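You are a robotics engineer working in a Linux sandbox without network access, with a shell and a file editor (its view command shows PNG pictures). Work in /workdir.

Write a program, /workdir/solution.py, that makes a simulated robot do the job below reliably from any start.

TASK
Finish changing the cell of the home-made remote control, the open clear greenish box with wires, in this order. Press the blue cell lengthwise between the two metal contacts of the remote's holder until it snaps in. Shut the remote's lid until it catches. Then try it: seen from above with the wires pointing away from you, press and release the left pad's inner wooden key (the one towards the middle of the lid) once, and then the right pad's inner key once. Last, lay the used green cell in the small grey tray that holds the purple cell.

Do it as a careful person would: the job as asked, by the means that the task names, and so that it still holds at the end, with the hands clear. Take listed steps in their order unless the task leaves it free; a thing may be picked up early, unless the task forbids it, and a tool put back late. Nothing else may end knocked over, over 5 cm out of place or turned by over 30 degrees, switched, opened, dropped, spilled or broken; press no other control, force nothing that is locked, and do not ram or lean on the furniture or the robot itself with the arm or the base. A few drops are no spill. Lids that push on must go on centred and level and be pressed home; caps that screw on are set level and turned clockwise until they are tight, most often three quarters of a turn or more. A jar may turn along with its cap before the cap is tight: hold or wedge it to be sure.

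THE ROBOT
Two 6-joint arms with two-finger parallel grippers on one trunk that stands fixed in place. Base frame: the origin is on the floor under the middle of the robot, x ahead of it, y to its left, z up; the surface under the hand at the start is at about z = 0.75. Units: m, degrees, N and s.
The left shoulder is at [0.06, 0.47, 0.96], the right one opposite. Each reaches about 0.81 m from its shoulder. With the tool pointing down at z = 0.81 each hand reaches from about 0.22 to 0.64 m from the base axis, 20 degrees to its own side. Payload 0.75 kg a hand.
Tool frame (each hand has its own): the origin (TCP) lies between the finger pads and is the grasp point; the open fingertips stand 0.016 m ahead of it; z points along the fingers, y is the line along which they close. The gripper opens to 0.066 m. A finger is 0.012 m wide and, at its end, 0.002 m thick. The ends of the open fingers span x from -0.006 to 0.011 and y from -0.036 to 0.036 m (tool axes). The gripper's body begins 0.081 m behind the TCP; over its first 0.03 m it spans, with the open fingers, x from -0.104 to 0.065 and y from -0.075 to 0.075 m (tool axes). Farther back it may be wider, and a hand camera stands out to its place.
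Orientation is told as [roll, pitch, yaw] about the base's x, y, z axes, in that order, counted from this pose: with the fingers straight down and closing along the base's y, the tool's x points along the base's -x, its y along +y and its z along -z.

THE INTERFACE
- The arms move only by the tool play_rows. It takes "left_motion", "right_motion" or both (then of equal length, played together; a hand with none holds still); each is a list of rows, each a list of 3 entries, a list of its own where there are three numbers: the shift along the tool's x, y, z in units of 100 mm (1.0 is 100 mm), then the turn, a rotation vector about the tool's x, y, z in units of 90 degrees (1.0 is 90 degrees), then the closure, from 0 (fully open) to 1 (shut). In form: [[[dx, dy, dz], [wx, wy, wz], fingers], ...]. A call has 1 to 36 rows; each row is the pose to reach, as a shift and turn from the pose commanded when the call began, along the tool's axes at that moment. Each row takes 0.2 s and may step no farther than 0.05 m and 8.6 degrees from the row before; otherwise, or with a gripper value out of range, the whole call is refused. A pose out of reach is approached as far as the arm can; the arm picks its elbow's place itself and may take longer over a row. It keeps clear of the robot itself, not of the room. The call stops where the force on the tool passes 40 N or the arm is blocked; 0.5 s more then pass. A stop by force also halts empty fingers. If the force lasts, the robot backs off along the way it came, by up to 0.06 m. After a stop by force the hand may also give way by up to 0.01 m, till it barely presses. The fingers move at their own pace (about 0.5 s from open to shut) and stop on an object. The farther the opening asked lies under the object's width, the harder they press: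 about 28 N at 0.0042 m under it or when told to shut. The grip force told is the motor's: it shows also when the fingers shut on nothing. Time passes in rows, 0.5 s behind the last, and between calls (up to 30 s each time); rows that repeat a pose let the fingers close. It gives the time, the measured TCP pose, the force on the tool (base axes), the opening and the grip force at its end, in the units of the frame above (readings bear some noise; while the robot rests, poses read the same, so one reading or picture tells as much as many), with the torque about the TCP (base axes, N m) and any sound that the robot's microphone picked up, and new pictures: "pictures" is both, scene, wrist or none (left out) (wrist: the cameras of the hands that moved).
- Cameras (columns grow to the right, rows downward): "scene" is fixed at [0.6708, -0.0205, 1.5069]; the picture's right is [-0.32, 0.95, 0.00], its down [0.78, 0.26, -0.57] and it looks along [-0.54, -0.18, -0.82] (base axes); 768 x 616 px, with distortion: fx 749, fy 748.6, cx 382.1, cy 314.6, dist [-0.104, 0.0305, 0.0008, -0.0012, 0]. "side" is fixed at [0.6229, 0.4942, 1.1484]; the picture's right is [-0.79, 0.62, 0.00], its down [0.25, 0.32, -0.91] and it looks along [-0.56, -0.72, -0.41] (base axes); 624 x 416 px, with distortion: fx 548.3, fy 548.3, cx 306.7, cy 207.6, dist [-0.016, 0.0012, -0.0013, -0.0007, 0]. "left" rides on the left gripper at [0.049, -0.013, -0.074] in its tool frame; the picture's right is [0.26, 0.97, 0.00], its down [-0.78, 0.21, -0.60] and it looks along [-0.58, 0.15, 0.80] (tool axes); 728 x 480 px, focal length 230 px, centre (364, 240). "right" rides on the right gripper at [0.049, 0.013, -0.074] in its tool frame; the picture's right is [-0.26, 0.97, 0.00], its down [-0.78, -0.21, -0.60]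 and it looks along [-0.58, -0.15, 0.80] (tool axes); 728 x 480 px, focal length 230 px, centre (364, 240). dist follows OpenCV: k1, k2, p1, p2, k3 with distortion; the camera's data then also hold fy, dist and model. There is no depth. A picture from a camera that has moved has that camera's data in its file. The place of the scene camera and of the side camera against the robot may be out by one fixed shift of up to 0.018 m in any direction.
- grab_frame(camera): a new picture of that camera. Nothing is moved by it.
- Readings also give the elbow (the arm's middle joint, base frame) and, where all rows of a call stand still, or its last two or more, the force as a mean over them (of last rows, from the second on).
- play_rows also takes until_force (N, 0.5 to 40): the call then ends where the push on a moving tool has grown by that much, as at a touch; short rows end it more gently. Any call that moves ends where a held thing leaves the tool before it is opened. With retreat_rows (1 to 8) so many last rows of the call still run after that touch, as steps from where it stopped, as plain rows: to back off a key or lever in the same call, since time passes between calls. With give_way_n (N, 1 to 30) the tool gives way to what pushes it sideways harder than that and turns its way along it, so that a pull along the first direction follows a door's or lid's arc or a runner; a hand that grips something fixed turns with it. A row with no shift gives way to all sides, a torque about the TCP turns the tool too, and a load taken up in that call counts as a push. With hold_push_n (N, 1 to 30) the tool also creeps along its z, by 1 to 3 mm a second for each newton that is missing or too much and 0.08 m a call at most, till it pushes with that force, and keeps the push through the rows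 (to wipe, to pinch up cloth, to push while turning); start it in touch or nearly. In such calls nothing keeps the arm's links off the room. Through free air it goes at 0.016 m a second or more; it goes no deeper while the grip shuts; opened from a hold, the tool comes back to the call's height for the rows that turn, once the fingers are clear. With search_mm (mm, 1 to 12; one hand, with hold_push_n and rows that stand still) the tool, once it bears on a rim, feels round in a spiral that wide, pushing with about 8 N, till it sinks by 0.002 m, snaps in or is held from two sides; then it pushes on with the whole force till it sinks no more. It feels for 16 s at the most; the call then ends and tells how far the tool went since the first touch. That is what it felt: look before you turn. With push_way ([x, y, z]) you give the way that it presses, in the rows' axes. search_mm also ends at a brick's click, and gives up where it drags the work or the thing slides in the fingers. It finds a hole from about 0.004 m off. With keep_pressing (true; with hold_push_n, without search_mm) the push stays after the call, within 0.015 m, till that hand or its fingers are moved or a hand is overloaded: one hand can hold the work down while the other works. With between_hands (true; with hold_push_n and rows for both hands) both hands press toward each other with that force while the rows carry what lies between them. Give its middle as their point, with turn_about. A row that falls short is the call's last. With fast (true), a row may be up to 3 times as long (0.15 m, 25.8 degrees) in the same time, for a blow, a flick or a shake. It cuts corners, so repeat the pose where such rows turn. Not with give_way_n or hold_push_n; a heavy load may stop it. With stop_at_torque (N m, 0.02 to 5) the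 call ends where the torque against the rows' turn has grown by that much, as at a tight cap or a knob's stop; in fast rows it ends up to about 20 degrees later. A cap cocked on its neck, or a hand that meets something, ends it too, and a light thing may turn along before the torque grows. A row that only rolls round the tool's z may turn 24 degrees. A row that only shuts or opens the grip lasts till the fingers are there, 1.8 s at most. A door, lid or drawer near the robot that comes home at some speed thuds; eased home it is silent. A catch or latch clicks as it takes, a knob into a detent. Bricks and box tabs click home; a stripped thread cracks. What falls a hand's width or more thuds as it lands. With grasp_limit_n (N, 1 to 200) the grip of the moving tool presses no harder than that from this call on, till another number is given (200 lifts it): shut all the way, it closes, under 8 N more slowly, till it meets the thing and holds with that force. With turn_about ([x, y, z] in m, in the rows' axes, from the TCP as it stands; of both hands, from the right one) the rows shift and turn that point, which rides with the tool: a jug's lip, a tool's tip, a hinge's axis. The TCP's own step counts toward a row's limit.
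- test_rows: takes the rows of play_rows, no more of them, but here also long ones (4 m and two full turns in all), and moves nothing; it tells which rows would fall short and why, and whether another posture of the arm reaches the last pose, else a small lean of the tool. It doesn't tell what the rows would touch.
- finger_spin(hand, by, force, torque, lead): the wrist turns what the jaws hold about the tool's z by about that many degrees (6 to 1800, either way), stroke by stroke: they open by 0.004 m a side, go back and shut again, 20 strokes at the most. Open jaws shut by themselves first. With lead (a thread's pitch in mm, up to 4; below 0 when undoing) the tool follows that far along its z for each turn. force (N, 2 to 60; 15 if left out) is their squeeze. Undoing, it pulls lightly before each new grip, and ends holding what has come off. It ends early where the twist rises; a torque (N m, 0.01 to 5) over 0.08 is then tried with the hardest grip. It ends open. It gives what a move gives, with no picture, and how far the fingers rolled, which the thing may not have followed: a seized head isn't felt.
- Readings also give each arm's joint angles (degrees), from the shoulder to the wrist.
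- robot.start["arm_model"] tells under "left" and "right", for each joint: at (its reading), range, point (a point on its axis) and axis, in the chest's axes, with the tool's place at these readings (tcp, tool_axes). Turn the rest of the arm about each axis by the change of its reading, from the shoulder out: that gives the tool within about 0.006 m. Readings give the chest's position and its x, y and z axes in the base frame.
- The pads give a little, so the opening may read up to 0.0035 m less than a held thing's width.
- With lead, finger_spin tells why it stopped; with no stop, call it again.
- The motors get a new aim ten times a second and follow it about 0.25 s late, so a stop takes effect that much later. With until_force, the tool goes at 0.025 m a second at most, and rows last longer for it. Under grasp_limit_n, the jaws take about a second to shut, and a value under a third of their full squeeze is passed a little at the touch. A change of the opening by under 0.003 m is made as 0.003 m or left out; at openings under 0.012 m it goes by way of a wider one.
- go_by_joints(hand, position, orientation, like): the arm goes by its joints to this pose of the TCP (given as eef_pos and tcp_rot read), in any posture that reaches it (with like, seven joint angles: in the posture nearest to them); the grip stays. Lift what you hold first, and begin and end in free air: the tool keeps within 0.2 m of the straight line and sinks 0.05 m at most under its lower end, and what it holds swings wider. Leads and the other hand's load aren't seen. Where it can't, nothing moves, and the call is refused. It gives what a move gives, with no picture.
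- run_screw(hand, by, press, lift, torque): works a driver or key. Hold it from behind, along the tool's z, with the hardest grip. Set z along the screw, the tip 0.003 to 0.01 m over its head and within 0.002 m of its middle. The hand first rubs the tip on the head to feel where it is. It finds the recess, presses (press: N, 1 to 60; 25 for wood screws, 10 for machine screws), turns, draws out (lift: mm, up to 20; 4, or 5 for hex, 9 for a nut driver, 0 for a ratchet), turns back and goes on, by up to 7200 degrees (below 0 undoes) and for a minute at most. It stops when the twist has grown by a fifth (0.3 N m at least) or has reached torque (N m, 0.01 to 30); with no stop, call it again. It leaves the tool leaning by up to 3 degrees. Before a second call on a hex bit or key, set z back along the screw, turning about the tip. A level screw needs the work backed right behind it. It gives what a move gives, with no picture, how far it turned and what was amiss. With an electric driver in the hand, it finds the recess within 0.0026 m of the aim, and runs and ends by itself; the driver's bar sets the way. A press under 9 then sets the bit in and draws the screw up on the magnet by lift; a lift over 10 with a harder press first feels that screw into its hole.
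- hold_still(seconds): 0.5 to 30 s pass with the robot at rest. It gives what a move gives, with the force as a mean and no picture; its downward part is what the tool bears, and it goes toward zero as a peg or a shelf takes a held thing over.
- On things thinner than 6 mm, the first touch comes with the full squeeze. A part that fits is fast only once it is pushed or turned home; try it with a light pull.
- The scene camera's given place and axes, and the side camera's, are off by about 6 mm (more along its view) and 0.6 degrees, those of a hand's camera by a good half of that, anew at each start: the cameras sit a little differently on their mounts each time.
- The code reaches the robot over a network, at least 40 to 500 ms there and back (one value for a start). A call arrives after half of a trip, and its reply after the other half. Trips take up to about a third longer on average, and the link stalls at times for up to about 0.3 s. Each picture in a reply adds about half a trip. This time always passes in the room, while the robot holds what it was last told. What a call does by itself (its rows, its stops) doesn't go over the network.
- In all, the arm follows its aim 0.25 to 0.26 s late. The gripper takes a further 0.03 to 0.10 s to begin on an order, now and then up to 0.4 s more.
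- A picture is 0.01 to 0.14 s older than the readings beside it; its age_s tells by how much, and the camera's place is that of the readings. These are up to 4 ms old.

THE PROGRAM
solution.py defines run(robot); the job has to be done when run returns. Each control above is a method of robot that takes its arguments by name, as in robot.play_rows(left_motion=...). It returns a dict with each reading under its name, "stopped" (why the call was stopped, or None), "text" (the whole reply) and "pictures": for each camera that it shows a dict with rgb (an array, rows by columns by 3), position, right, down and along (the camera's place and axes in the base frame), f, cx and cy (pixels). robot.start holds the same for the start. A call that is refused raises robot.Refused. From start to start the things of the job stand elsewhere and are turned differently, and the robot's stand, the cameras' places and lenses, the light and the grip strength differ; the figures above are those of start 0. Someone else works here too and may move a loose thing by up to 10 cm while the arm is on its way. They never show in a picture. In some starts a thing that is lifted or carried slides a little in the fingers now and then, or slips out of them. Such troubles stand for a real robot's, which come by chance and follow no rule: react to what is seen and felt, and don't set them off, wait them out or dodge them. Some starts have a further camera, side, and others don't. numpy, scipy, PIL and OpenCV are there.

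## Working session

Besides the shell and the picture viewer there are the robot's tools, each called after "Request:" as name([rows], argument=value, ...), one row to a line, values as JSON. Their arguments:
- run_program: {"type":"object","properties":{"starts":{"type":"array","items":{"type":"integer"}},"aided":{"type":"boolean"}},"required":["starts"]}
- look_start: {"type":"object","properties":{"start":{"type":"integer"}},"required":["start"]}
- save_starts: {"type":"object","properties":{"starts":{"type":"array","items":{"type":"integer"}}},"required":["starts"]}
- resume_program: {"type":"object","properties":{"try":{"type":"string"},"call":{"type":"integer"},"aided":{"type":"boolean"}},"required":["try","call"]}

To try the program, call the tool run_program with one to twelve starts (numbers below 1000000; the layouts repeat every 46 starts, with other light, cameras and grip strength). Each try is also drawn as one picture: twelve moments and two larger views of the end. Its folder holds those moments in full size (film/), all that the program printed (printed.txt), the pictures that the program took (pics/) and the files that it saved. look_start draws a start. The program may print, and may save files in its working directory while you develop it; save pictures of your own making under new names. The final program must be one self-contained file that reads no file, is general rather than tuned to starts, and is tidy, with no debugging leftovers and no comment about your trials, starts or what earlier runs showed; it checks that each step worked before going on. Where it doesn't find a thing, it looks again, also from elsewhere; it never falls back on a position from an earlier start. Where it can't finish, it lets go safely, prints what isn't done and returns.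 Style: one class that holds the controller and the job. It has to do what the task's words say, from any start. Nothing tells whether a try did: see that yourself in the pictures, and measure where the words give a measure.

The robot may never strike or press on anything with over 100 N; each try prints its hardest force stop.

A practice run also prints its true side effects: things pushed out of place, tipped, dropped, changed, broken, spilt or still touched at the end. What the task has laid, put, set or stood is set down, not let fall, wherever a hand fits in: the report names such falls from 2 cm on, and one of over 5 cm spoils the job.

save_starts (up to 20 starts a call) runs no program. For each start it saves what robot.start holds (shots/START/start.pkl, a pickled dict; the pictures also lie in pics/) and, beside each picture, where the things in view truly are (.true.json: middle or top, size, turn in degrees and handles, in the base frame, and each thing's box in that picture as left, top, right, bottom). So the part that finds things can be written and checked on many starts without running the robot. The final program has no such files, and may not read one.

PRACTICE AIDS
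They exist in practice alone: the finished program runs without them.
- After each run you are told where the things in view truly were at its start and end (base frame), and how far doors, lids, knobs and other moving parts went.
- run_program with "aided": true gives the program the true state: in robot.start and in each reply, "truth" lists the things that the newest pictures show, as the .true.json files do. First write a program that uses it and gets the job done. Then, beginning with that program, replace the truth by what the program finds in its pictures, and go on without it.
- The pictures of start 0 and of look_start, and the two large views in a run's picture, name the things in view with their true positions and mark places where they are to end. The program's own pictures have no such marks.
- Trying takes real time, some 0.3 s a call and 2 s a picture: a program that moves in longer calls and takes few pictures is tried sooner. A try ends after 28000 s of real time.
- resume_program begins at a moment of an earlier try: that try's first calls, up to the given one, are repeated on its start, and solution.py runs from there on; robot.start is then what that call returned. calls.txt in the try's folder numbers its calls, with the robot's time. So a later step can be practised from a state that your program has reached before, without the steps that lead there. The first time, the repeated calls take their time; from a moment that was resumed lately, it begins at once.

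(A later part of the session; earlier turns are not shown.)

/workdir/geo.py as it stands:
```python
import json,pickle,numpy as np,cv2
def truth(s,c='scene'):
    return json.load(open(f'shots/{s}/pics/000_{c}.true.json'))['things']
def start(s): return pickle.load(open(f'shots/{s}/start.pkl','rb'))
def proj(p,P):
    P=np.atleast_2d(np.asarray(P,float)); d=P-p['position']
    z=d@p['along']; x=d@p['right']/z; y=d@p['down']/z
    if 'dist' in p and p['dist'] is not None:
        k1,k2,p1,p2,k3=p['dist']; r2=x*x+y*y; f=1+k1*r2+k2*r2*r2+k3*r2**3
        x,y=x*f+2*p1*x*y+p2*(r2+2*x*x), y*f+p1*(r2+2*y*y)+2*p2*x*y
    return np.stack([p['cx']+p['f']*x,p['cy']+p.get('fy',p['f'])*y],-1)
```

View /workdir/v/rc0.png

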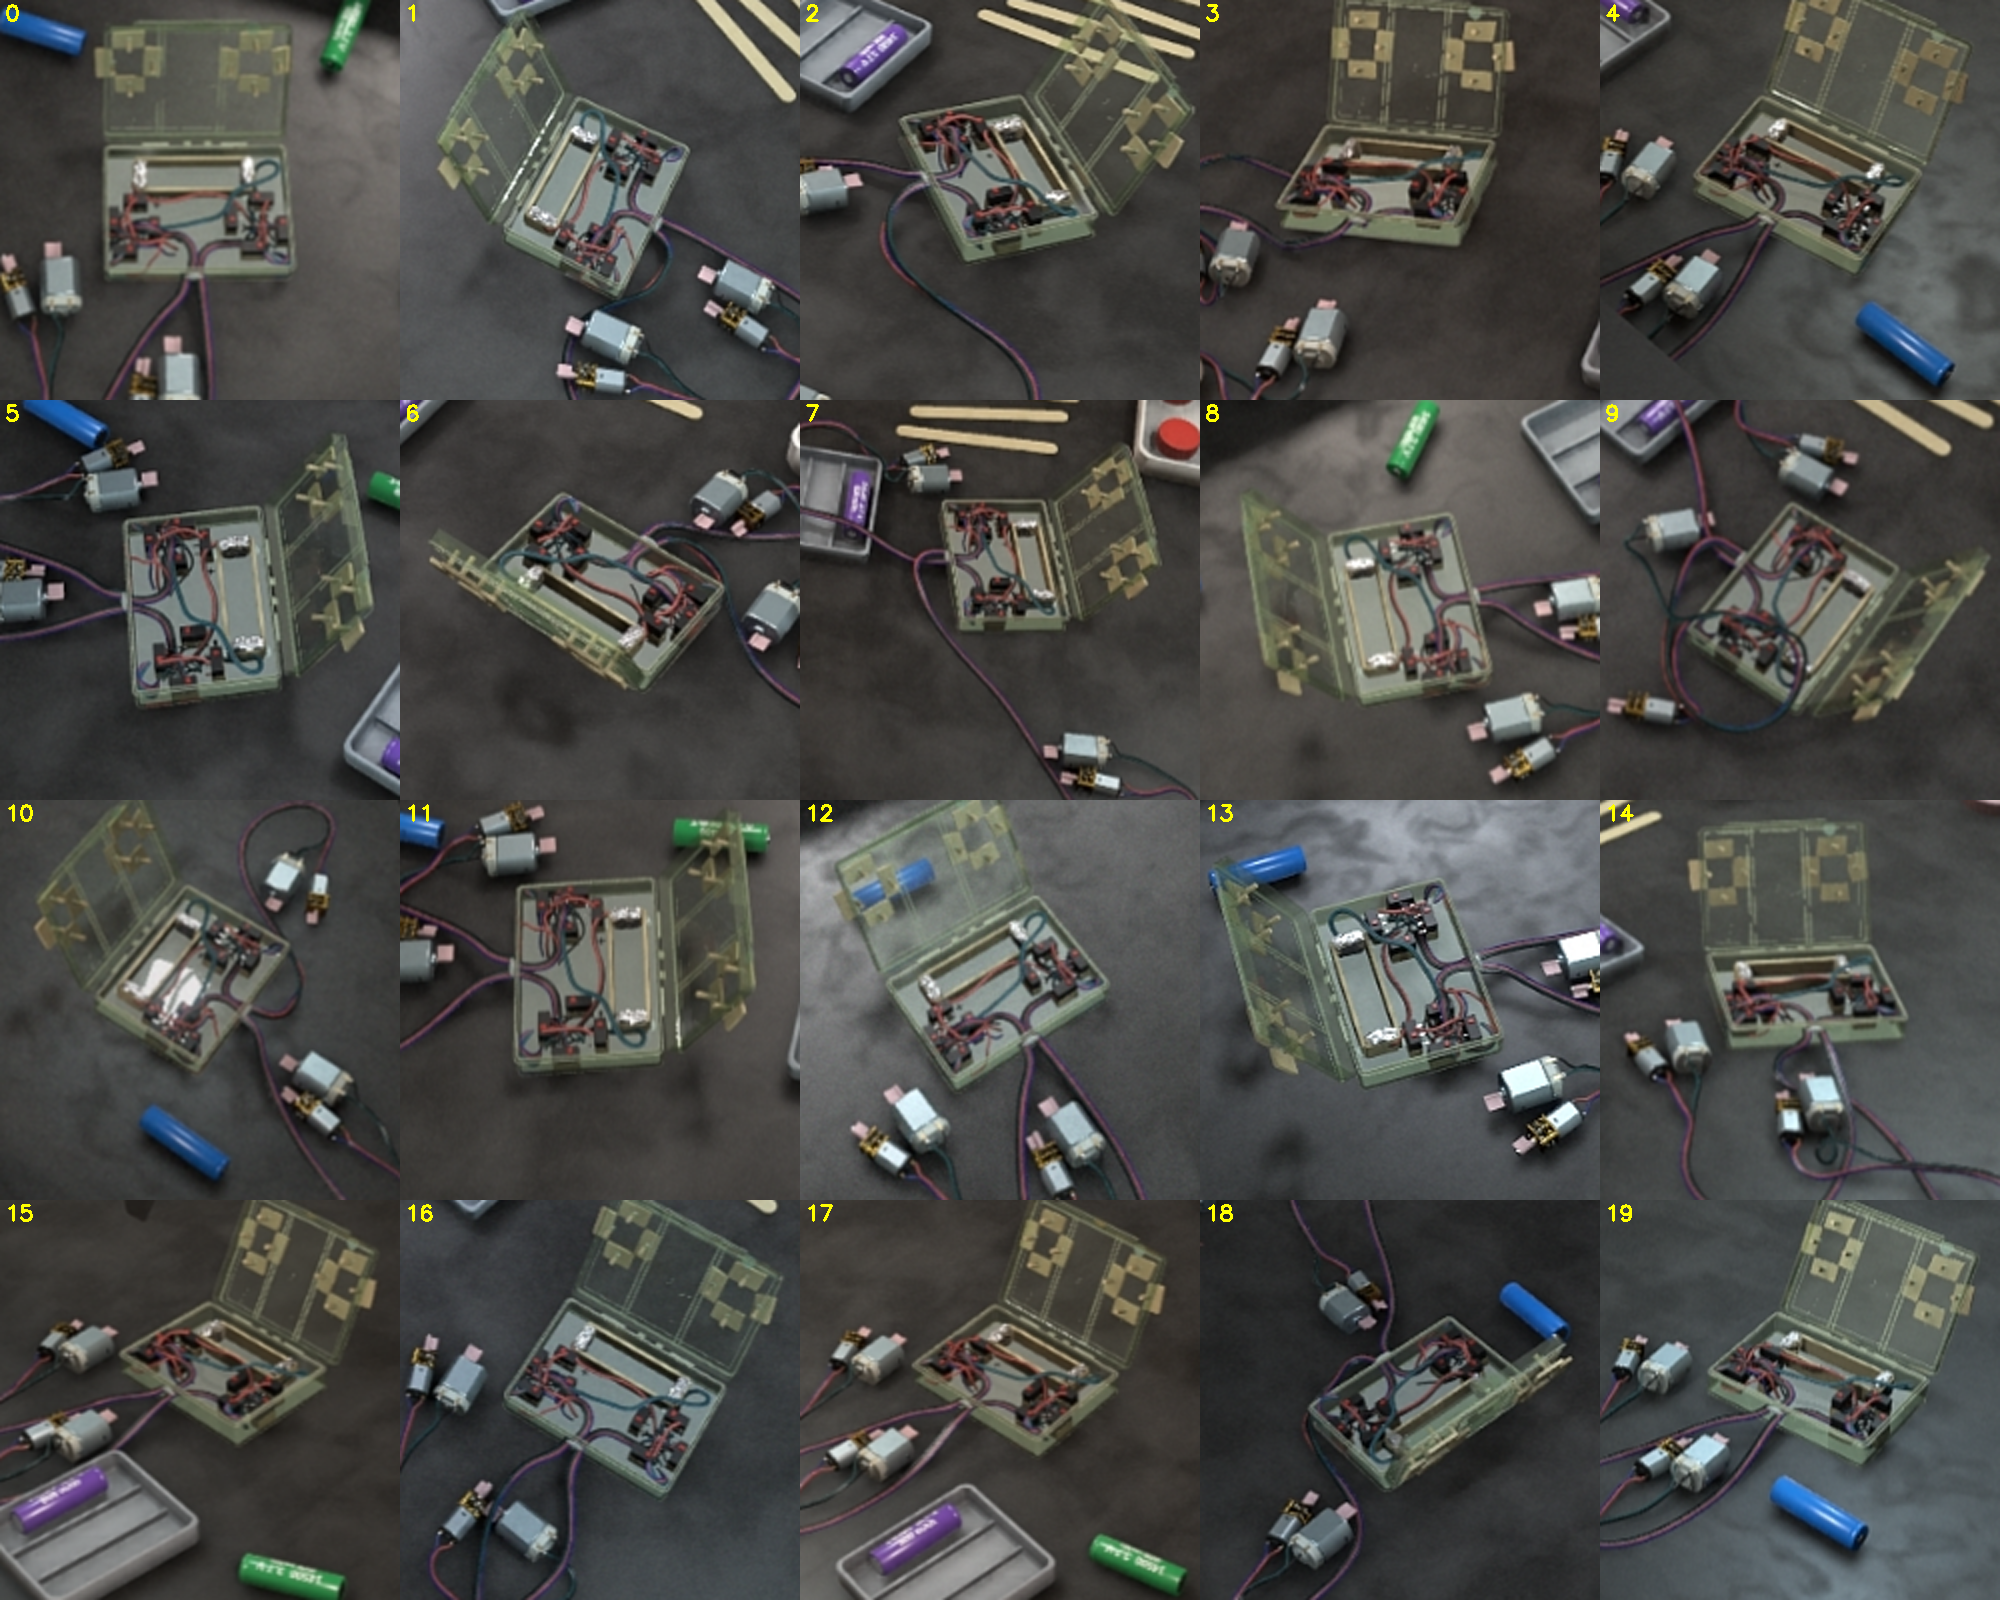

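View /workdir/v/rc1.png

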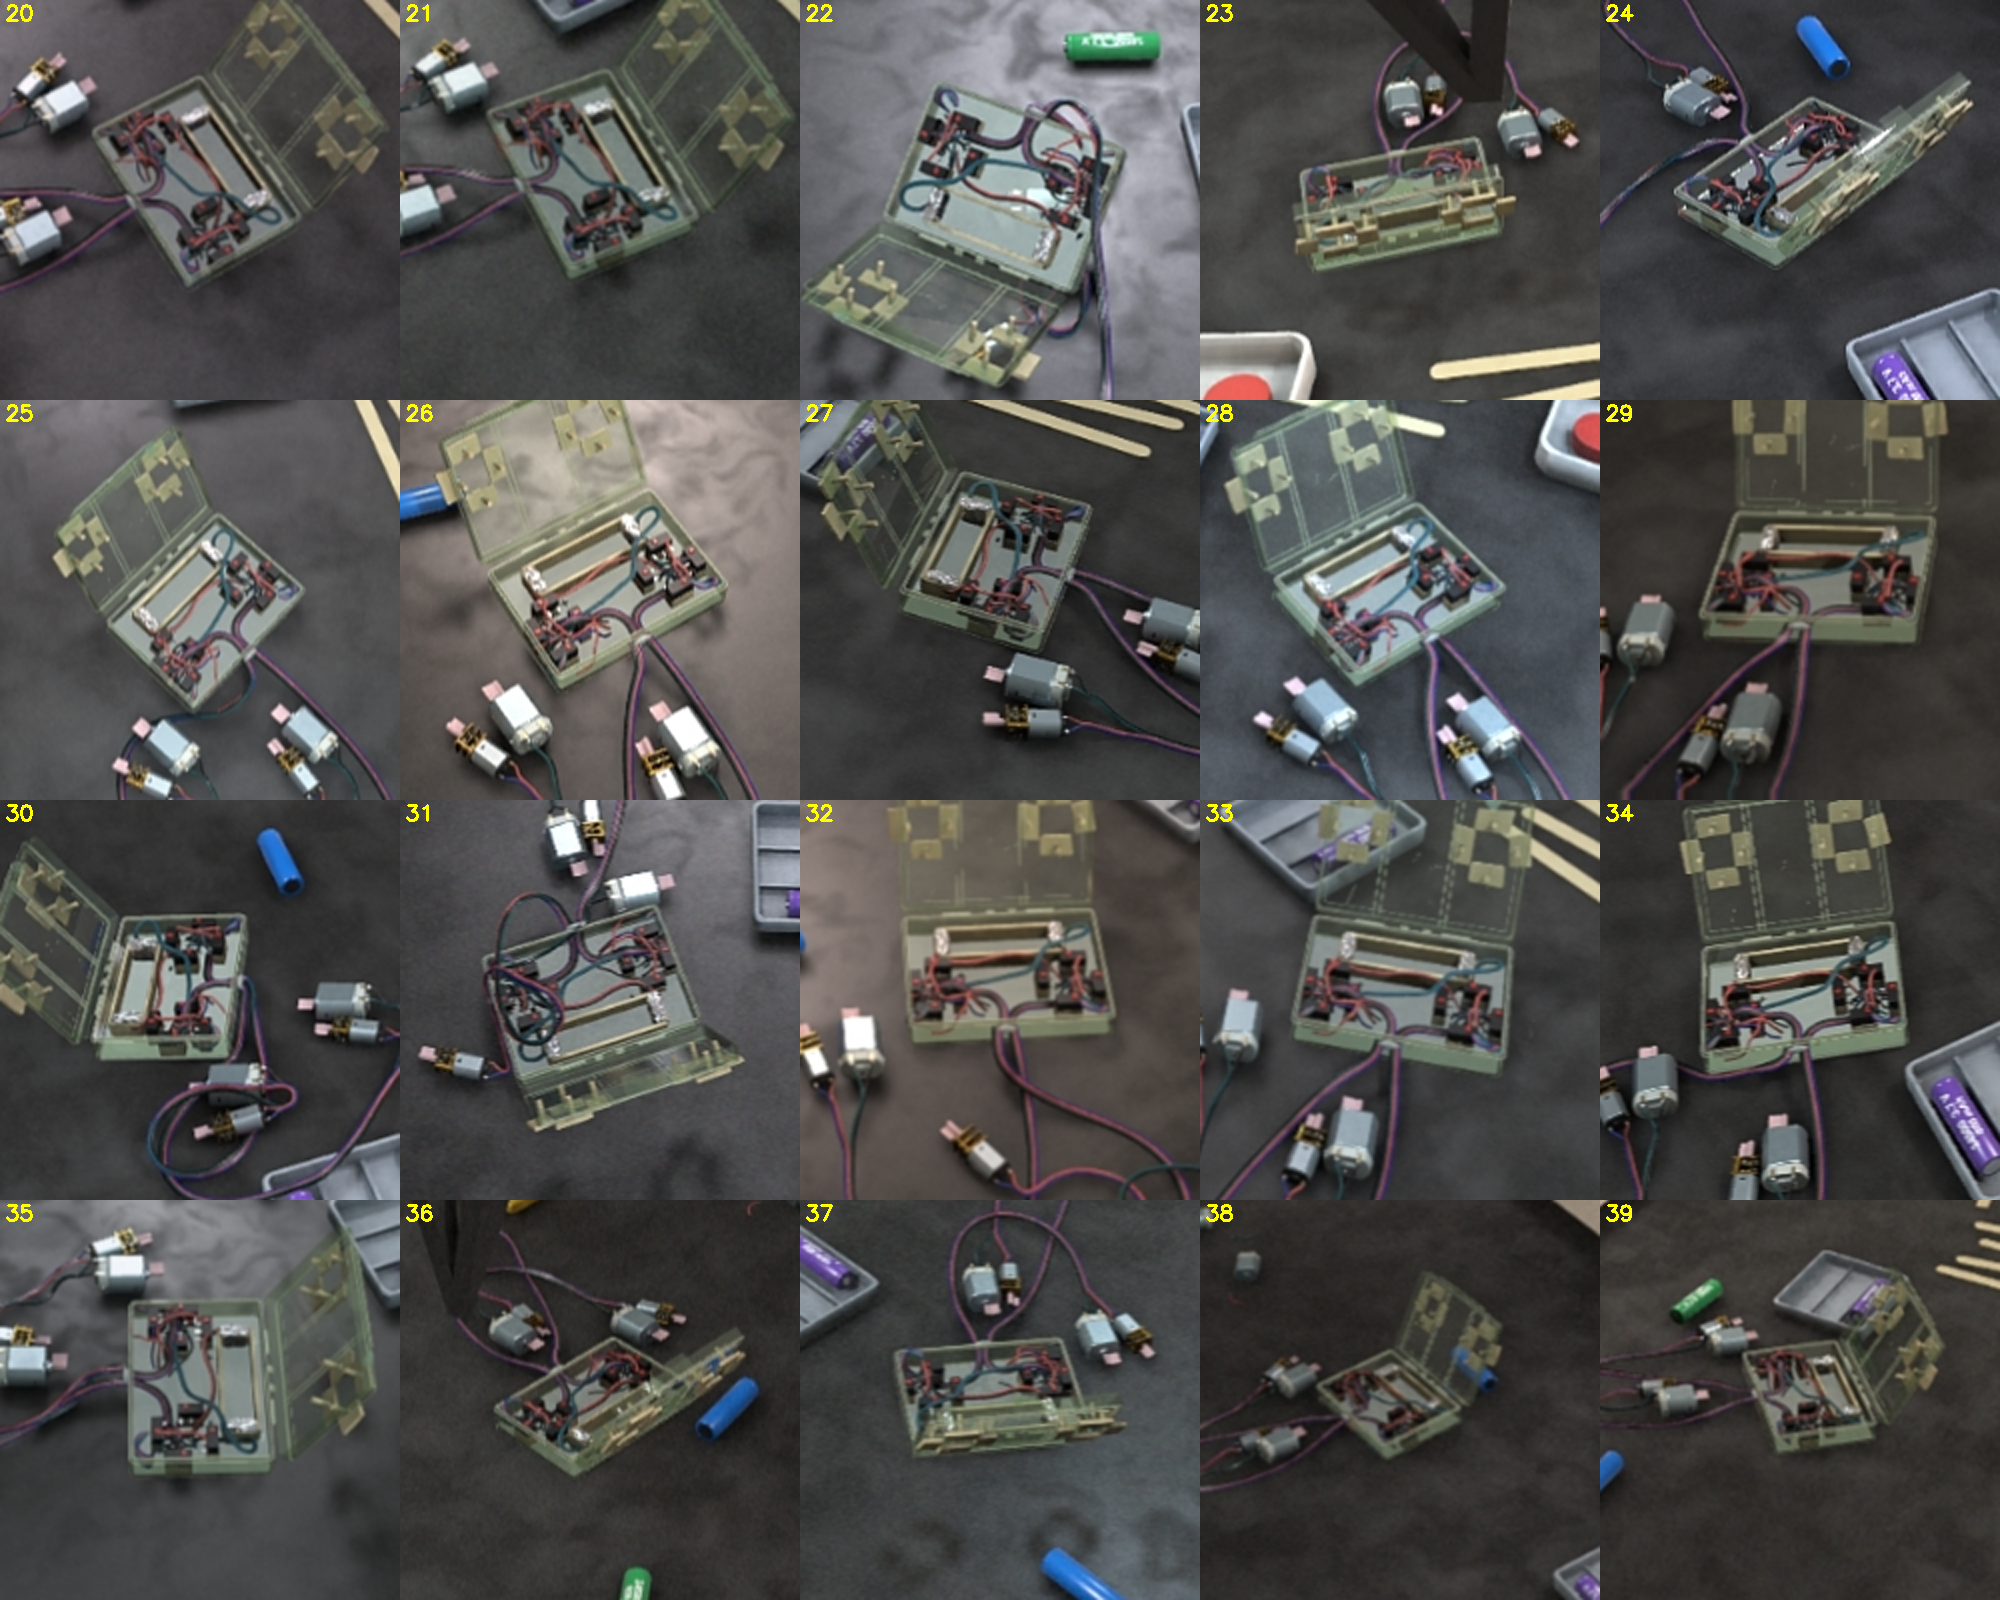

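```bash
cd /workdir
cat > base.py <<'E'
import numpy as np, cv2, pickle, time
from scipy.spatial.transform import Rotation as Rot
R0=np.diag([-1.,1,-1])
def pose(p,rpy):
    T=np.eye(4); T[:3,:3]=Rot.from_euler('xyz',rpy,degrees=True).as_matrix()@R0; T[:3,3]=p; return T
def rpy(T): return Rot.from_matrix(T[:3,:3]@R0).as_euler('xyz',degrees=True)
class X:
    def __init__(s,robot):
        s.r=robot; s.last=dict(robot.start); s.g={'left':0.,'right':0.}; s.log=[]
    def T(s,h): return pose(s.last[h+'_eef_pos'],s.last[h+'_tcp_rot'])
    def note(s,o,show=True):
        s.last.update(o); s.log.append(o)
        if show: print(o['text'].replace('\n',' | '))
        return o
    def rows(s,h,D,n=None,g=None,hold=0,step=0.04):
        rv=Rot.from_matrix(D[:3,:3]).as_rotvec(); d=D[:3,3]
        if g is not None: s.g[h]=g
        n=n or max(1,int(np.ceil(max(np.linalg.norm(d)/step,np.degrees(np.linalg.norm(rv))/8))))
        return [[list(map(float,d*min(1,i/n)*10)),list(map(float,rv*min(1,i/n)/(np.pi/2))),float(s.g[h])] for i in range(1,n+1+hold)]
    def go(s,h,T,g=None,n=None,hold=0,show=False,step=0.04,**k):
        D=np.linalg.inv(s.T(h))@T
        k.setdefault('pictures','none')
        o=s.note(s.r.play_rows(**{h+'_motion':s.rows(h,D,n,g,hold,step)},**k),show)
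        e=s.T(h)
        print('go',h,'t',o['t'],'err',np.round((e[:3,3]-T[:3,3])*1000,1),np.round(np.degrees(Rot.from_matrix(e[:3,:3]@T[:3,:3].T).as_rotvec()),1),'F',o[h+'_force'],o['stopped'])
        return o
    def pic(s,c):
        o=s.r.grab_frame(camera=c); s.last.update(o); s.log.append(o); return o
    def save(s,name='log.pkl'): pickle.dump(s.log,open(name,'wb'))
E
cat > e1.py <<'E'
def run(robot):
    import os
    print(os.getcwd(), os.listdir('.'), [a for a in dir(robot) if not a.startswith('_')])
    x=X(robot)
    print(robot.start.get('truth'))
    x.go('left',pose([0.3,0.3,1.0],[0,0,0]),show=True)
    rc=[t for t in robot.start['truth'] if t['name']=='remote control'][0]
    c=np.array(rc['centre'])
    x.go('right',pose([c[0],c[1],0.92],[0,0,0]),show=True)
    o=x.pic('right'); print({k:(v if k!='pictures' else list(v)) for k,v in o.items()})
    x.go('right',pose([c[0],c[1],0.92],[0,0,0]))
    x.go('right',pose([c[0],c[1],0.92],[0,0,0]))
    x.go('right',pose([c[0],c[1],0.92],[0,0,0]),g=1,hold=3); x.pic('right')
    w=np.radians(rc['yaw']+90); fw=np.array([np.cos(w),np.sin(w),0]); rt=np.array([np.sin(w),-np.cos(w),0])
    for yaw,off,z in [(rc['yaw']+90,(0,0.03),0.86),(rc['yaw']+180,(0,0.0),0.86),(rc['yaw']+180,(0,-0.005),0.83),(rc['yaw']+180,(-0.03,0),0.80),(rc['yaw']+180,(-0.03,0.02),0.785),(rc['yaw']+180,(-0.06,0.0),0.785),(rc['yaw']+180,(0,0.01),0.87),
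                      (rc['yaw']+90,(0,0.01),0.87),(rc['yaw'],(0,0.01),0.87),(rc['yaw'],(0,-0.005),0.83),(rc['yaw'],(0.03,0),0.80),(rc['yaw'],(0.03,0.02),0.785),(rc['yaw'],(0.06,0.0),0.785),(rc['yaw'],(0,0.01),0.87),
                      (rc['yaw']-80,(0,0.01),0.87),(rc['yaw']-80,(0,0.0),0.82),(rc['yaw']-80,(0,0.0),0.79),(rc['yaw']-80,(0,0.01),0.9)]:
        p=c+rt*off[0]+fw*off[1]; p[2]=z
        T=pose(p,[0,0,yaw])
        x.go('right',T); x.go('right',T); x.pic('right')
    x.pic('scene')
    x.save()
E
cat base.py e1.py > solution.py
```

```text
(no output)
```

Request:
run_program(starts=[0], aided=true)

```text
start 0: the program ran to its end; ended at 52 s after 62 calls; force stops 0; side effects: none; picture: runs/003_start0/film.png
truly, at the start (base frame, m): remote control middle [0.376, -0.056, 0.76], turned -71.0 degrees; remote control lid middle [0.318, -0.076, 0.792], turned to 120.2 degrees (shut 0.0, open 125.0); left pad inner key middle [0.305, -0.062, 0.795], slid to -0.0 (shut 0.0, open 0.002); right pad inner key middle [0.318, -0.1, 0.797], slid to -0.0 (shut 0.0, open 0.002); lithium cell middle [0.243, -0.008, 0.757], turned -6.0 degrees; cell tray top [0.34, 0.1, 0.753], turned -90.0 degrees; wire snippet middle [0.41, -0.379, 0.751], turned -70.0 degrees; left pad forward key middle [0.294, -0.051, 0.808], slid to -0.0 (shut 0.0, open 0.002); left pad outer key middle [0.295, -0.036, 0.797], slid to -0.0 (shut 0.0, open 0.002); spare motor middle [0.385, -0.41, 0.758], turned -30.0 degrees; lithium cell middle [0.364, 0.1, 0.761], turned -89.0 degrees; brass tip cleaner middle [0.525, -0.415, 0.761], turned -90.0 degrees; cell tray middle [0.34, 0.1, 0.757], turned -90.0 degrees; solder coil middle [0.44, -0.44, 0.754], turned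 -90.0 degrees; test button middle [0.581, -0.342, 0.765], slid to -0.0 (shut 0.0, open 0.002); left pad reverse key middle [0.306, -0.047, 0.785], slid to -0.0 (shut 0.0, open 0.002)
truly, at the end (base frame, m): remote control middle [0.374, -0.095, 0.76], turned -70.0 degrees; remote control lid middle [0.316, -0.116, 0.792], turned to 120.9 degrees (shut 0.0, open 125.0); left pad inner key middle [0.303, -0.102, 0.795], slid to -0.0 (shut 0.0, open 0.002); right pad inner key middle [0.316, -0.14, 0.796], slid to -0.0 (shut 0.0, open 0.002); lithium cell middle [0.243, -0.008, 0.757], turned -6.0 degrees; cell tray top [0.34, 0.1, 0.753], turned -90.0 degrees; left pad forward key middle [0.291, -0.092, 0.807], slid to -0.0 (shut 0.0, open 0.002); left pad outer key middle [0.292, -0.076, 0.796], slid to -0.0 (shut 0.0, open 0.002); left pad reverse key middle [0.304, -0.087, 0.784], slid to -0.0 (shut 0.0, open 0.002); far small motor flag middle [0.463, -0.041, 0.758], turned to 0.0 degrees (shut 0.0, open 360.0); far small motor middle [0.467, -0.039, 0.758], turned 113.0 degrees; far gear motor flag middle [0.46, -0.058, 0.755], turned to -0.0 degrees (shut 0.0, open 360.0); near small motor middle [0.442, -0.119, 0.758], turned 134.0 degrees; near small motor flag middle [0.439, -0.123, 0.758], turned to 0.0 degrees (shut 0.0, open 360.0); right pad forward key middle [0.314, -0.154, 0.808], slid to -0.0 (shut 0.0, open 0.002); far gear motor middle [0.482, -0.053, 0.755], turned 102.0 degrees
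truly, parts that move: remote control lid turns from 0 (shut) to 125 (open) degrees: 120.2 at the start, 120.2 to 120.9 on the way, 120.9 at the end; left pad inner key slides from 0 (shut) to 2 (open) mm: -0 at the start, -0 to -0 on the way, -0 at the end; right pad inner key slides from 0 (shut) to 2 (open) mm: -0 at the start, -0 to -0 on the way, -0 at the end; left pad forward key slides from 0 (shut) to 2 (open) mm: -0 at the start, -0 to -0 on the way, -0 at the end; left pad outer key slides from 0 (shut) to 2 (open) mm: -0 at the start, -0 to -0 on the way, -0 at the end; test button slides from 0 (shut) to 2 (open) mm: -0 at the start, -0 to -0 on the way, -0 at the end; left pad reverse key slides from 0 (shut) to 2 (open) mm: -0 at the start, -0 to -0 on the way, -0 at the end; near gear motor flag turns from 0 (shut) to 360 (open) degrees: 0 at the start, 0 to 0 on the way, 0 at the end
rr [ 1.6  2.1 14.3] [ 1.1 -0.6  0.5] F [7.9, 10.5, -0.5] None
go right t 16.4 err [0.8 1.3 8.8] [ 1.2 -1.   0.1] F [-3.9, -5.7, 2.9] None
go right t 17.6 err [-0.8 -3.2 -2.2] [-0.4  0.2  0.1] F [-11.6, -17.2, 1.9] None
go right t 18.4 err [ 1.3  0.7 -0.6] [-0.4  0.2  0.1] F [-11.4, -17.6, 2.2] None
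go right t 19.5 err [-3.8  1.6  0.7] [ 0.1 -0.1 -0.3] F [-11.9, -17.9, 1.5] None
go right t 20.4 err [-1.   1.3  0.2] [ 0.1 -0.2  0.1] F [-11.5, -17.7, 3.5] None
go right t 21.5 err [ 4.2 -1.7 -1. ] [-0.1 -0.   0.2] F [-12.9, -19.8, 2.3] None
go right t 22.3 err [ 0.4  1.  -1.1] [ 0.1  0.3 -0.2] F [0.6, 2.0, 2.4] None
go right t 23.8 err [ -3.6  -1.1 -17.5] [-1.   0.9 -0.3] F [12.8, 17.1, -3.6] None
go right t 24.6 err [-2.  -2.9 -3.8] [-0.7  0.4  0.3] F [3.7, 5.3, -6.8] None
go right t 27.9 err [0.5 0.3 3. ] [-0.1 -0.   0.3] F [3.3, 4.4, -4.7] None
go right t 28.7 err [1.1 1.7 3. ] [ 0.4 -0.2 -0.3] F [14.5, 17.2, -1.7] None
go right t 31.9 err [-0.8  0.7  1. ] [ 0.  -0.1  0.5] F [13.0, 16.1, -1.9] None
go right t 32.8 err [-1.1 -0.1  0.2] [ 0.   0.  -0.3] F [13.2, 16.5, -1.1] None
go right t 34.1 err [4.3 0.  6.5] [ 0.6 -0.5 -0.5] F [9.0, 9.7, 0.3] None
go right t 35.0 err [1.  2.2 5.5] [ 0.7 -0.6 -0. ] F [-0.3, -0.1, 1.4] None
go right t 36.2 err [-0.1  3.9  7. ] [ 0.4 -0.3  0.2] F [1.4, 2.9, 5.4] None
go right t 37.1 err [-0.9 -0.2 -0.5] [0.  0.  0.2] F [1.5, 2.7, 5.0] None
go right t 38.1 err [-2.6 -2.2 -0.3] [ 0.1  0.1 -0.1] F [-12.4, -13.2, 5.8] None
go right t 39.0 err [ 0.2 -0.3 -0.5] [-0.2  0.2 -0.1] F [-13.1, -14.6, 5.2] None
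go right t 40.0 err [ 2.7  6.4 -0.6] [ 0.2 -0.3  0.1] F [10.5, 12.9, 6.0] None
go right t 40.8 err [-0.1 -1.  -0.4] [ 0.  -0.1  0.3] F [11.6, 14.2, 4.8] None
go right t 42.3 err [ 0.6 -8.4 -7.8] [-0.7  0.4 -0.1] F [-9.6, -11.5, -1.8] None
go right t 43.1 err [0.2 1.  5. ] [ 0.2 -0.2 -0.1] F [-12.8, -16.5, -0.6] None
go right t 45.4 err [-0.3  1.8  4.5] [ 0.   0.  28.2] F [-4.3, -5.7, 3.7] None
go right t 46.2 err [0.5 0.8 3. ] [ 0.4  0.2 27.5] F [3.2, 3.6, 4.9] None
go right t 47.2 err [10.2  3.8 52.8] [ 0.4  0.3 27.3] F [-2.4, -0.5, 2.7] None
go right t 48.1 err [10.9  2.2 49.5] [ 0.7  0.5 26.8] F [3.5, 7.1, 3.5] None
go right t 49.1 err [12.   2.1 79.1] [ 1.2  0.7 26.4] F [2.9, 4.1, 4.8] None
go right t 50.0 err [12.5  0.7 76.5] [ 1.2  0.7 26.4] F [3.6, 3.8, 4.3] None
go right t 51.0 err [  4.3  -3.7 -34.5] [ 1.6  1.  25.9] F [3.5, 6.1, 4.5] None
go right t 51.9 err [  4.8  -4.6 -34.9] [ 1.4  1.1 25.7] F [-7.6, -8.4, -0.9] None
```

```bash
cd /workdir; ls runs/003_start0 runs/003_start0/pics runs/003_start0/film| head -90 | tr '\n' ' '; echo; cut -c1-1500 runs/003_start0/printed.txt | head -22; cat runs/003_start0/calls.txt | cut -c1-200| head -8
```

```text
runs/003_start0: calls.txt film film.png log.pkl pics printed.txt solution.py  runs/003_start0/film: 00_0s.png 01_5s.png 02_10s.png 03_15s.png 04_20s.png 05_28s.png 06_33s.png 07_38s.png 08_43s.png 09_48s.png 10_52s.png 11_52s.png  runs/003_start0/pics: 000_left.json 000_left.png 000_right.json 000_right.png 000_scene.json 000_scene.png 000_side.json 000_side.png 003_right.json 003_right.png 008_right.json 008_right.png 012_right.json 012_right.png 015_right.json 015_right.png 019_right.json 019_right.png 022_right.json 022_right.png 026_right.json 026_right.png 029_right.json 029_right.png 032_right.json 032_right.png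 036_right.json 036_right.png 039_right.json 039_right.png 043_right.json 043_right.png 046_right.json 046_right.png 050_right.json 050_right.png 053_right.json 053_right.png 057_right.json 057_right.png 060_right.json 060_right.png 063_right.json 063_right.png 067_right.json 067_right.png 070_right.json 070_right.png 071_scene.json 071_scene.png 
/workdir/runs/003_start0 ['.link', 'solution.py', 'printed.txt', 'pics'] ['Refused', 'start']
[{'name': 'remote control', 'centre': [0.376, -0.056, 0.76], 'size': [0.099, 0.074, 0.019], 'yaw': -71.0, 'tilt': 0, 'foot_top_z': [0.75, 0.769]}, {'name': 'remote control lid', 'centre': [0.318, -0.076, 0.792], 'handles': [[0.302, -0.085, 0.823]], 'moves': 'turns', 'axis': [0.33, -0.94, 0.0], 'pivot': [0.34, -0.068, 0.764], 'now': 120.2, 'shut_open': [0.0, 125.0]}, {'name': 'left pad inner key', 'centre': [0.305, -0.062, 0.795], 'moves': 'slides', 'axis': [0.81, 0.29, 0.5], 'now': -0.0, 'shut_open': [0.0, 0.002]}, {'name': 'right pad inner key', 'centre': [0.318, -0.1, 0.797], 'moves': 'slides', 'axis': [0.81, 0.29, 0.5], 'now': -0.0, 'shut_open': [0.0, 0.002]}, {'name': 'lithium cell', 'centre': [0.243, -0.008, 0.757], 'size': [0.05, 0.014, 0.014], 'yaw': -6.0, 'tilt': 0, 'foot_top_z': [0.75, 0.764]}, {'name': 'cell tray', 'top': [0.34, 0.1, 0.753], 'size': [0.076, 0.066], 'yaw': -90.0}, {'name': 'wire snippet', 'centre': [0.41, -0.379, 0.751], 'size': [0.021, 0.007, 0.002], 'yaw': -70.0, 'tilt': 0, 'foot_top_z': [0.75, 0.752]}, {'name': 'left pad forward key', 'centre': [0.294, -0.051, 0.808], 'moves': 'slides', 'axis': [0.81, 0.29, 0.5], 'now': -0.0, 'shut_open': [0.0, 0.002]}, {'name': 'left pad outer key', 'centre': [0.295, -0.036, 0.797], 'moves': 'slides', 'axis': [0.81, 0.29, 0.5], 'now': -0.0, 'shut_open': [0.0, 0.002]}, {'name':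 'spare motor', 'centre': [0.385, -0.41, 0.758], 'size': [0.02, 0.029, 0.015], 'yaw': -30.0, 'tilt': 0, 'foot_top_z': [0.75, 0.765]}, {'nam
t: 1.8 | left_eef_pos: [0.3014, 0.2966, 0.997] | left_tcp_rot: [0.0, 0.5, -0.2] | left_force: [9.5, -7.8, 4.4] | left_torque: [0.29, 0.26, 0.03] | left_opening: 0.066 | left_grip_force: 0.2 | left_joint angles: [35.5, -9.9, 0.0, 113.2, 0.3, 77.2, 35.2] | left_elbow: [0.066, 0.4661, 1.2661] | right_eef_pos: [0.4387, -0.3169, 0.9844] | right_tcp_rot: [0.0, 0.6, 0.1] | right_force: [-2.8, -2.0, -2.7] | right_torque: [0.16, -0.31, 0.01] | right_opening: 0.066 | right_grip_force: 0.0 | right_joint angles: [21.9, 11.1, 0.0, 90.2, 0.3, 79.3, 21.7] | right_elbow: [0.1679, -0.427, 1.2431] | left joints allow a turn about the tool's z of: [210.0, -140.0] | chest position: [-0.0001, -0.0002, 0.9599] | chest axes: [[1.0, 0.0, 0.0], [0.0, 1.0, 0.0], [0.0, 0.0, 1.0]]
go left t 1.8 err [ 1.4 -3.4 -3. ] [ 0.   0.5 -0.2] F [9.5, -7.8, 4.4] None
t: 3.9 | left_eef_pos: [0.3009, 0.2979, 0.9963] | left_tcp_rot: [0.0, 0.6, -0.1] | left_force: [9.7, -8.5, 3.0] | left_torque: [0.31, 0.27, 0.03] | left_opening: 0.066 | left_grip_force: 0.1 | left_joint angles: [35.3, -10.1, 0.0, 113.5, 0.4, 77.1, 35.0] | left_elbow: [0.065, 0.4671, 1.2659] | right_eef_pos: [0.3765, -0.0601, 0.9219] | right_tcp_rot: [-0.2, -0.5, 0.1] | right_force: [-11.5, -15.6, -2.4] | right_torque: [0.35, -0.17, 0.01] | right_opening: 0.066 | right_grip_force: 0.0 | right_joint angles: [52.6, 35.2, 0.0, 64.3, -0.5, 80.4, 52.5] | right_elbow: [0.195, -0.2939, 1.1712] | right joints allow a turn about the tool's z of: [120.0, -220.0] | chest position: [-0.0001, -0.0002, 0.9599] | chest axes: [[1.0, 0.0, 0.0], [0.0, 1.0, 0.0], [0.0, 0.0, 1.0]]
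go right t 3.9 err [ 0.5 -4.1  1.9] [-0.2 -0.5  0.1] F [-11.5, -15.6, -2.4] None
{'stopped': None, 'text': 'taken', 'taken': '', 'truth': [{'name': 'remote control', 'centre': [0.376, -0.056, 0.76], 'size': [0.099, 0.074, 0.019], 'yaw': -71.0, 'tilt': 0, 'foot_top_z': [0.75, 0.769]}, {'name': 'remote control lid', 'centre': [0.318, -0.076, 0.792], 'handles': [[0.302, -0.085, 0.823]], 'moves': 'turns', 'axis': [0.33, -0.94, 0.0], 'pivot': [0.34, -0.068, 0.764], 'now': 120.2, 'shut_open': [0.0, 125.0]}, {'name': 'left pad inner key', 'centre': [0.305, -0.062, 0.795], 'moves': 'slides', 'axis': [0.81, 0.29, 0.5], 'now': -0.0, 'shut_open': [0.0, 0.002]}, {'name': 'right pad inner key', 'centre': [0.318, -0.1, 0.797], 'moves': 'slides', 'axis': [0.81, 0.29, 0.5], 'now': -0.0, 'shut_open': [0.0, 0.002]}, {'name': 'lithium cell', 'centre': [0.243, -0.008, 0.757], 'size': [0.05, 0.014, 0.014], 'yaw': -6.0, 'tilt': 0, 'foot_top_z': [0.75, 0.764]}, {'name': 'cell tray', 'top': [0.34, 0.1, 0.753], 'size': [0.076, 0.066], 'yaw': -90.0}, {'name': 'left pad forward key', 'centre': [0.294, -0.051, 0.808], 'moves': 'slides', 'axis': [0.81, 0.29, 0.5], 'now': -0.0, 'shut_open': [0.0, 0.002]}, {'name': 'right pad forward key', 'centre': [0.316, -0.115, 0.809], 'moves': 'slides', 'axis': [0.81, 0.29, 0.5], 'now': -0.0, 'shut_open': [0.0, 0.002]}, {'name': 'left pad outer key', 'centre': [0.295, -0.036, 0.797], 'moves': 'slides', 'axis': [0.81, 0.29, 0.5], 'now': -0.0, 'shut_open': [0.0, 0.002]}, {'name': 'right pad outer key', 'centre': [0.326, -0.124, 0.796], 'moves': 'sli
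go right t 5.0 err [ 0.   0.9 -1. ] [-0.2 -0.4  0.1] F [-12.5, -16.7, -2.5] None
go right t 6.1 err [-1.   2.1 -0.3] [ 0.2  0.2 -0.1] F [-11.1, -14.3, -2.4] None
go right t 7.5 err [-0.3  0.7 -0.3] [ 0.   0.4 -0.1] F [4.1, 6.4, 4.3] None
go right t 9.2 err [ 0.7  0.3 -0.8] [-0.2 -0.1 -0. ] F [-13.6, -15.3, 0.3] None
go right t 10.1 err [ 0.8  0.2 -0.8] [-0.2 -0.1  0.1] F [-1.8, -1.6, 2.3] None
go right t 13.5 err [  0.   -3.3 -16.3] [-1.3  1.  -0.5] F [14.6, 18.1, -3.9] None
go right t 14.4 err [ 0.5 -0.9 -1.3] [-0.2  0.2 -0.1] F [7.7, 10.0, -5.5] None
go right t 15.4 err [ 1.6  2.1 14.3] [ 1.1 -0.6  0.5] F [7.9, 10.5, -0.5] None
go right t 16.4 err [0.8 1.3 8.8] [ 1.2 -1.   0.1] F [-3.9, -5.7, 2.9] None
go right t 17.6 err [-0.8 -3.2 -2.2] [-0.4  0.2  0.1] F [-11.6, -17.2, 1.9] None
go right t 18.4 err [ 1.3  0.7 -0.6] [-0.4  0.2  0.1] F [-11.4, -17.6, 2.2] None
go right t 19.5 err [-3.8  1.6  0.7] [ 0.1 -0.1 -0.3] F [-11.9, -17.9, 1.5] None
go right t 20.4 err [-1.   1.3  0.2] [ 0.1 -0.2  0.1] F [-11.5, -17.7, 3.5] None
go right t 21.5 err [ 4.2 -1.7 -1. ] [-0.1 -0.   0.2] F [-12.9, -19.8, 2.3] None
go right t 22.3 err [ 0.4  1.  -1.1] [ 0.1  0.3 -0.2] F [0.6, 2.0, 2.4] None
1 1.8 s play_rows
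2 3.9 s play_rows
3 4.0 s grab_frame
4 5.0 s play_rows
5 6.1 s play_rows
6 7.5 s play_rows
7 7.6 s grab_frame
8 9.2 s play_rows
```

View /workdir/runs/003_start0/film.png

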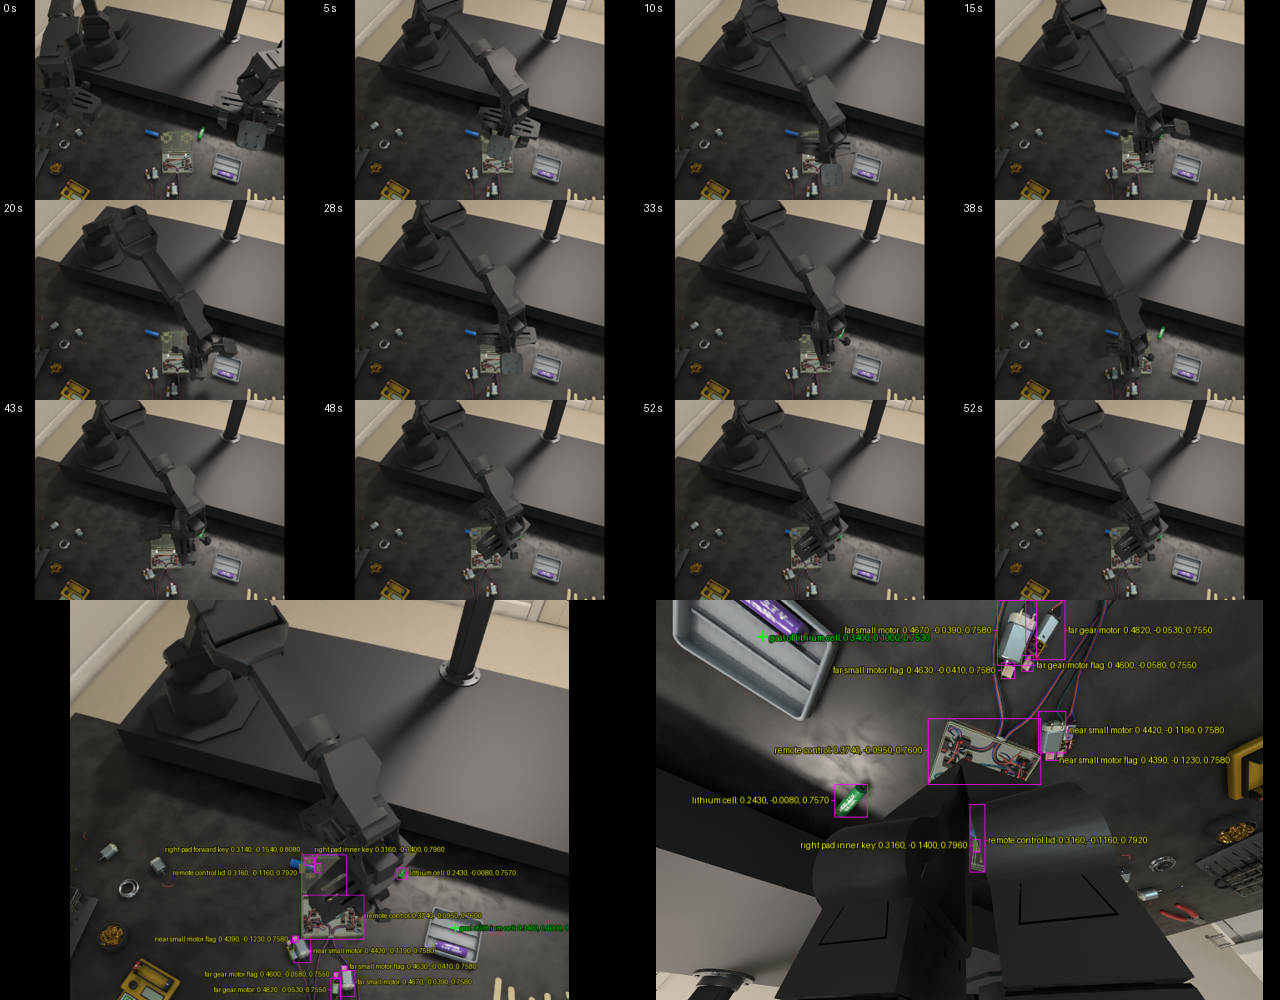

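```bash
cd /workdir; cat > sheet.py <<'E'
import sys,cv2,numpy as np,glob
def sheet(files,out,cols=3,crop=None,scale=1.0):
    ims=[]
    for f in files:
        im=cv2.imread(f) if isinstance(f,str) else f
        if crop: im=im[crop[1]:crop[3],crop[0]:crop[2]]
        im=cv2.resize(im,None,fx=scale,fy=scale,interpolation=cv2.INTER_CUBIC if scale>1 else cv2.INTER_AREA)
        if isinstance(f,str): cv2.putText(im,f.split('/')[-1][:-4],(3,14),0,0.5,(0,255,255),1)
        ims.append(im)
    h=max(i.shape[0] for i in ims); w=max(i.shape[1] for i in ims)
    ims=[cv2.copyMakeBorder(i,0,h-i.shape[0],0,w-i.shape[1],0) for i in ims]
    while len(ims)%cols: ims.append(ims[0]*0)
    cv2.imwrite(out,np.vstack([np.hstack(ims[i:i+cols]) for i in range(0,len(ims),cols)]))
E
python3 -c "
from sheet import *
f=sorted(glob.glob('runs/003_start0/pics/*_right.png'))[1:17]
sheet(f,'v/a.png',4,(164,0,564,330))"
```

```text
(no output)
```

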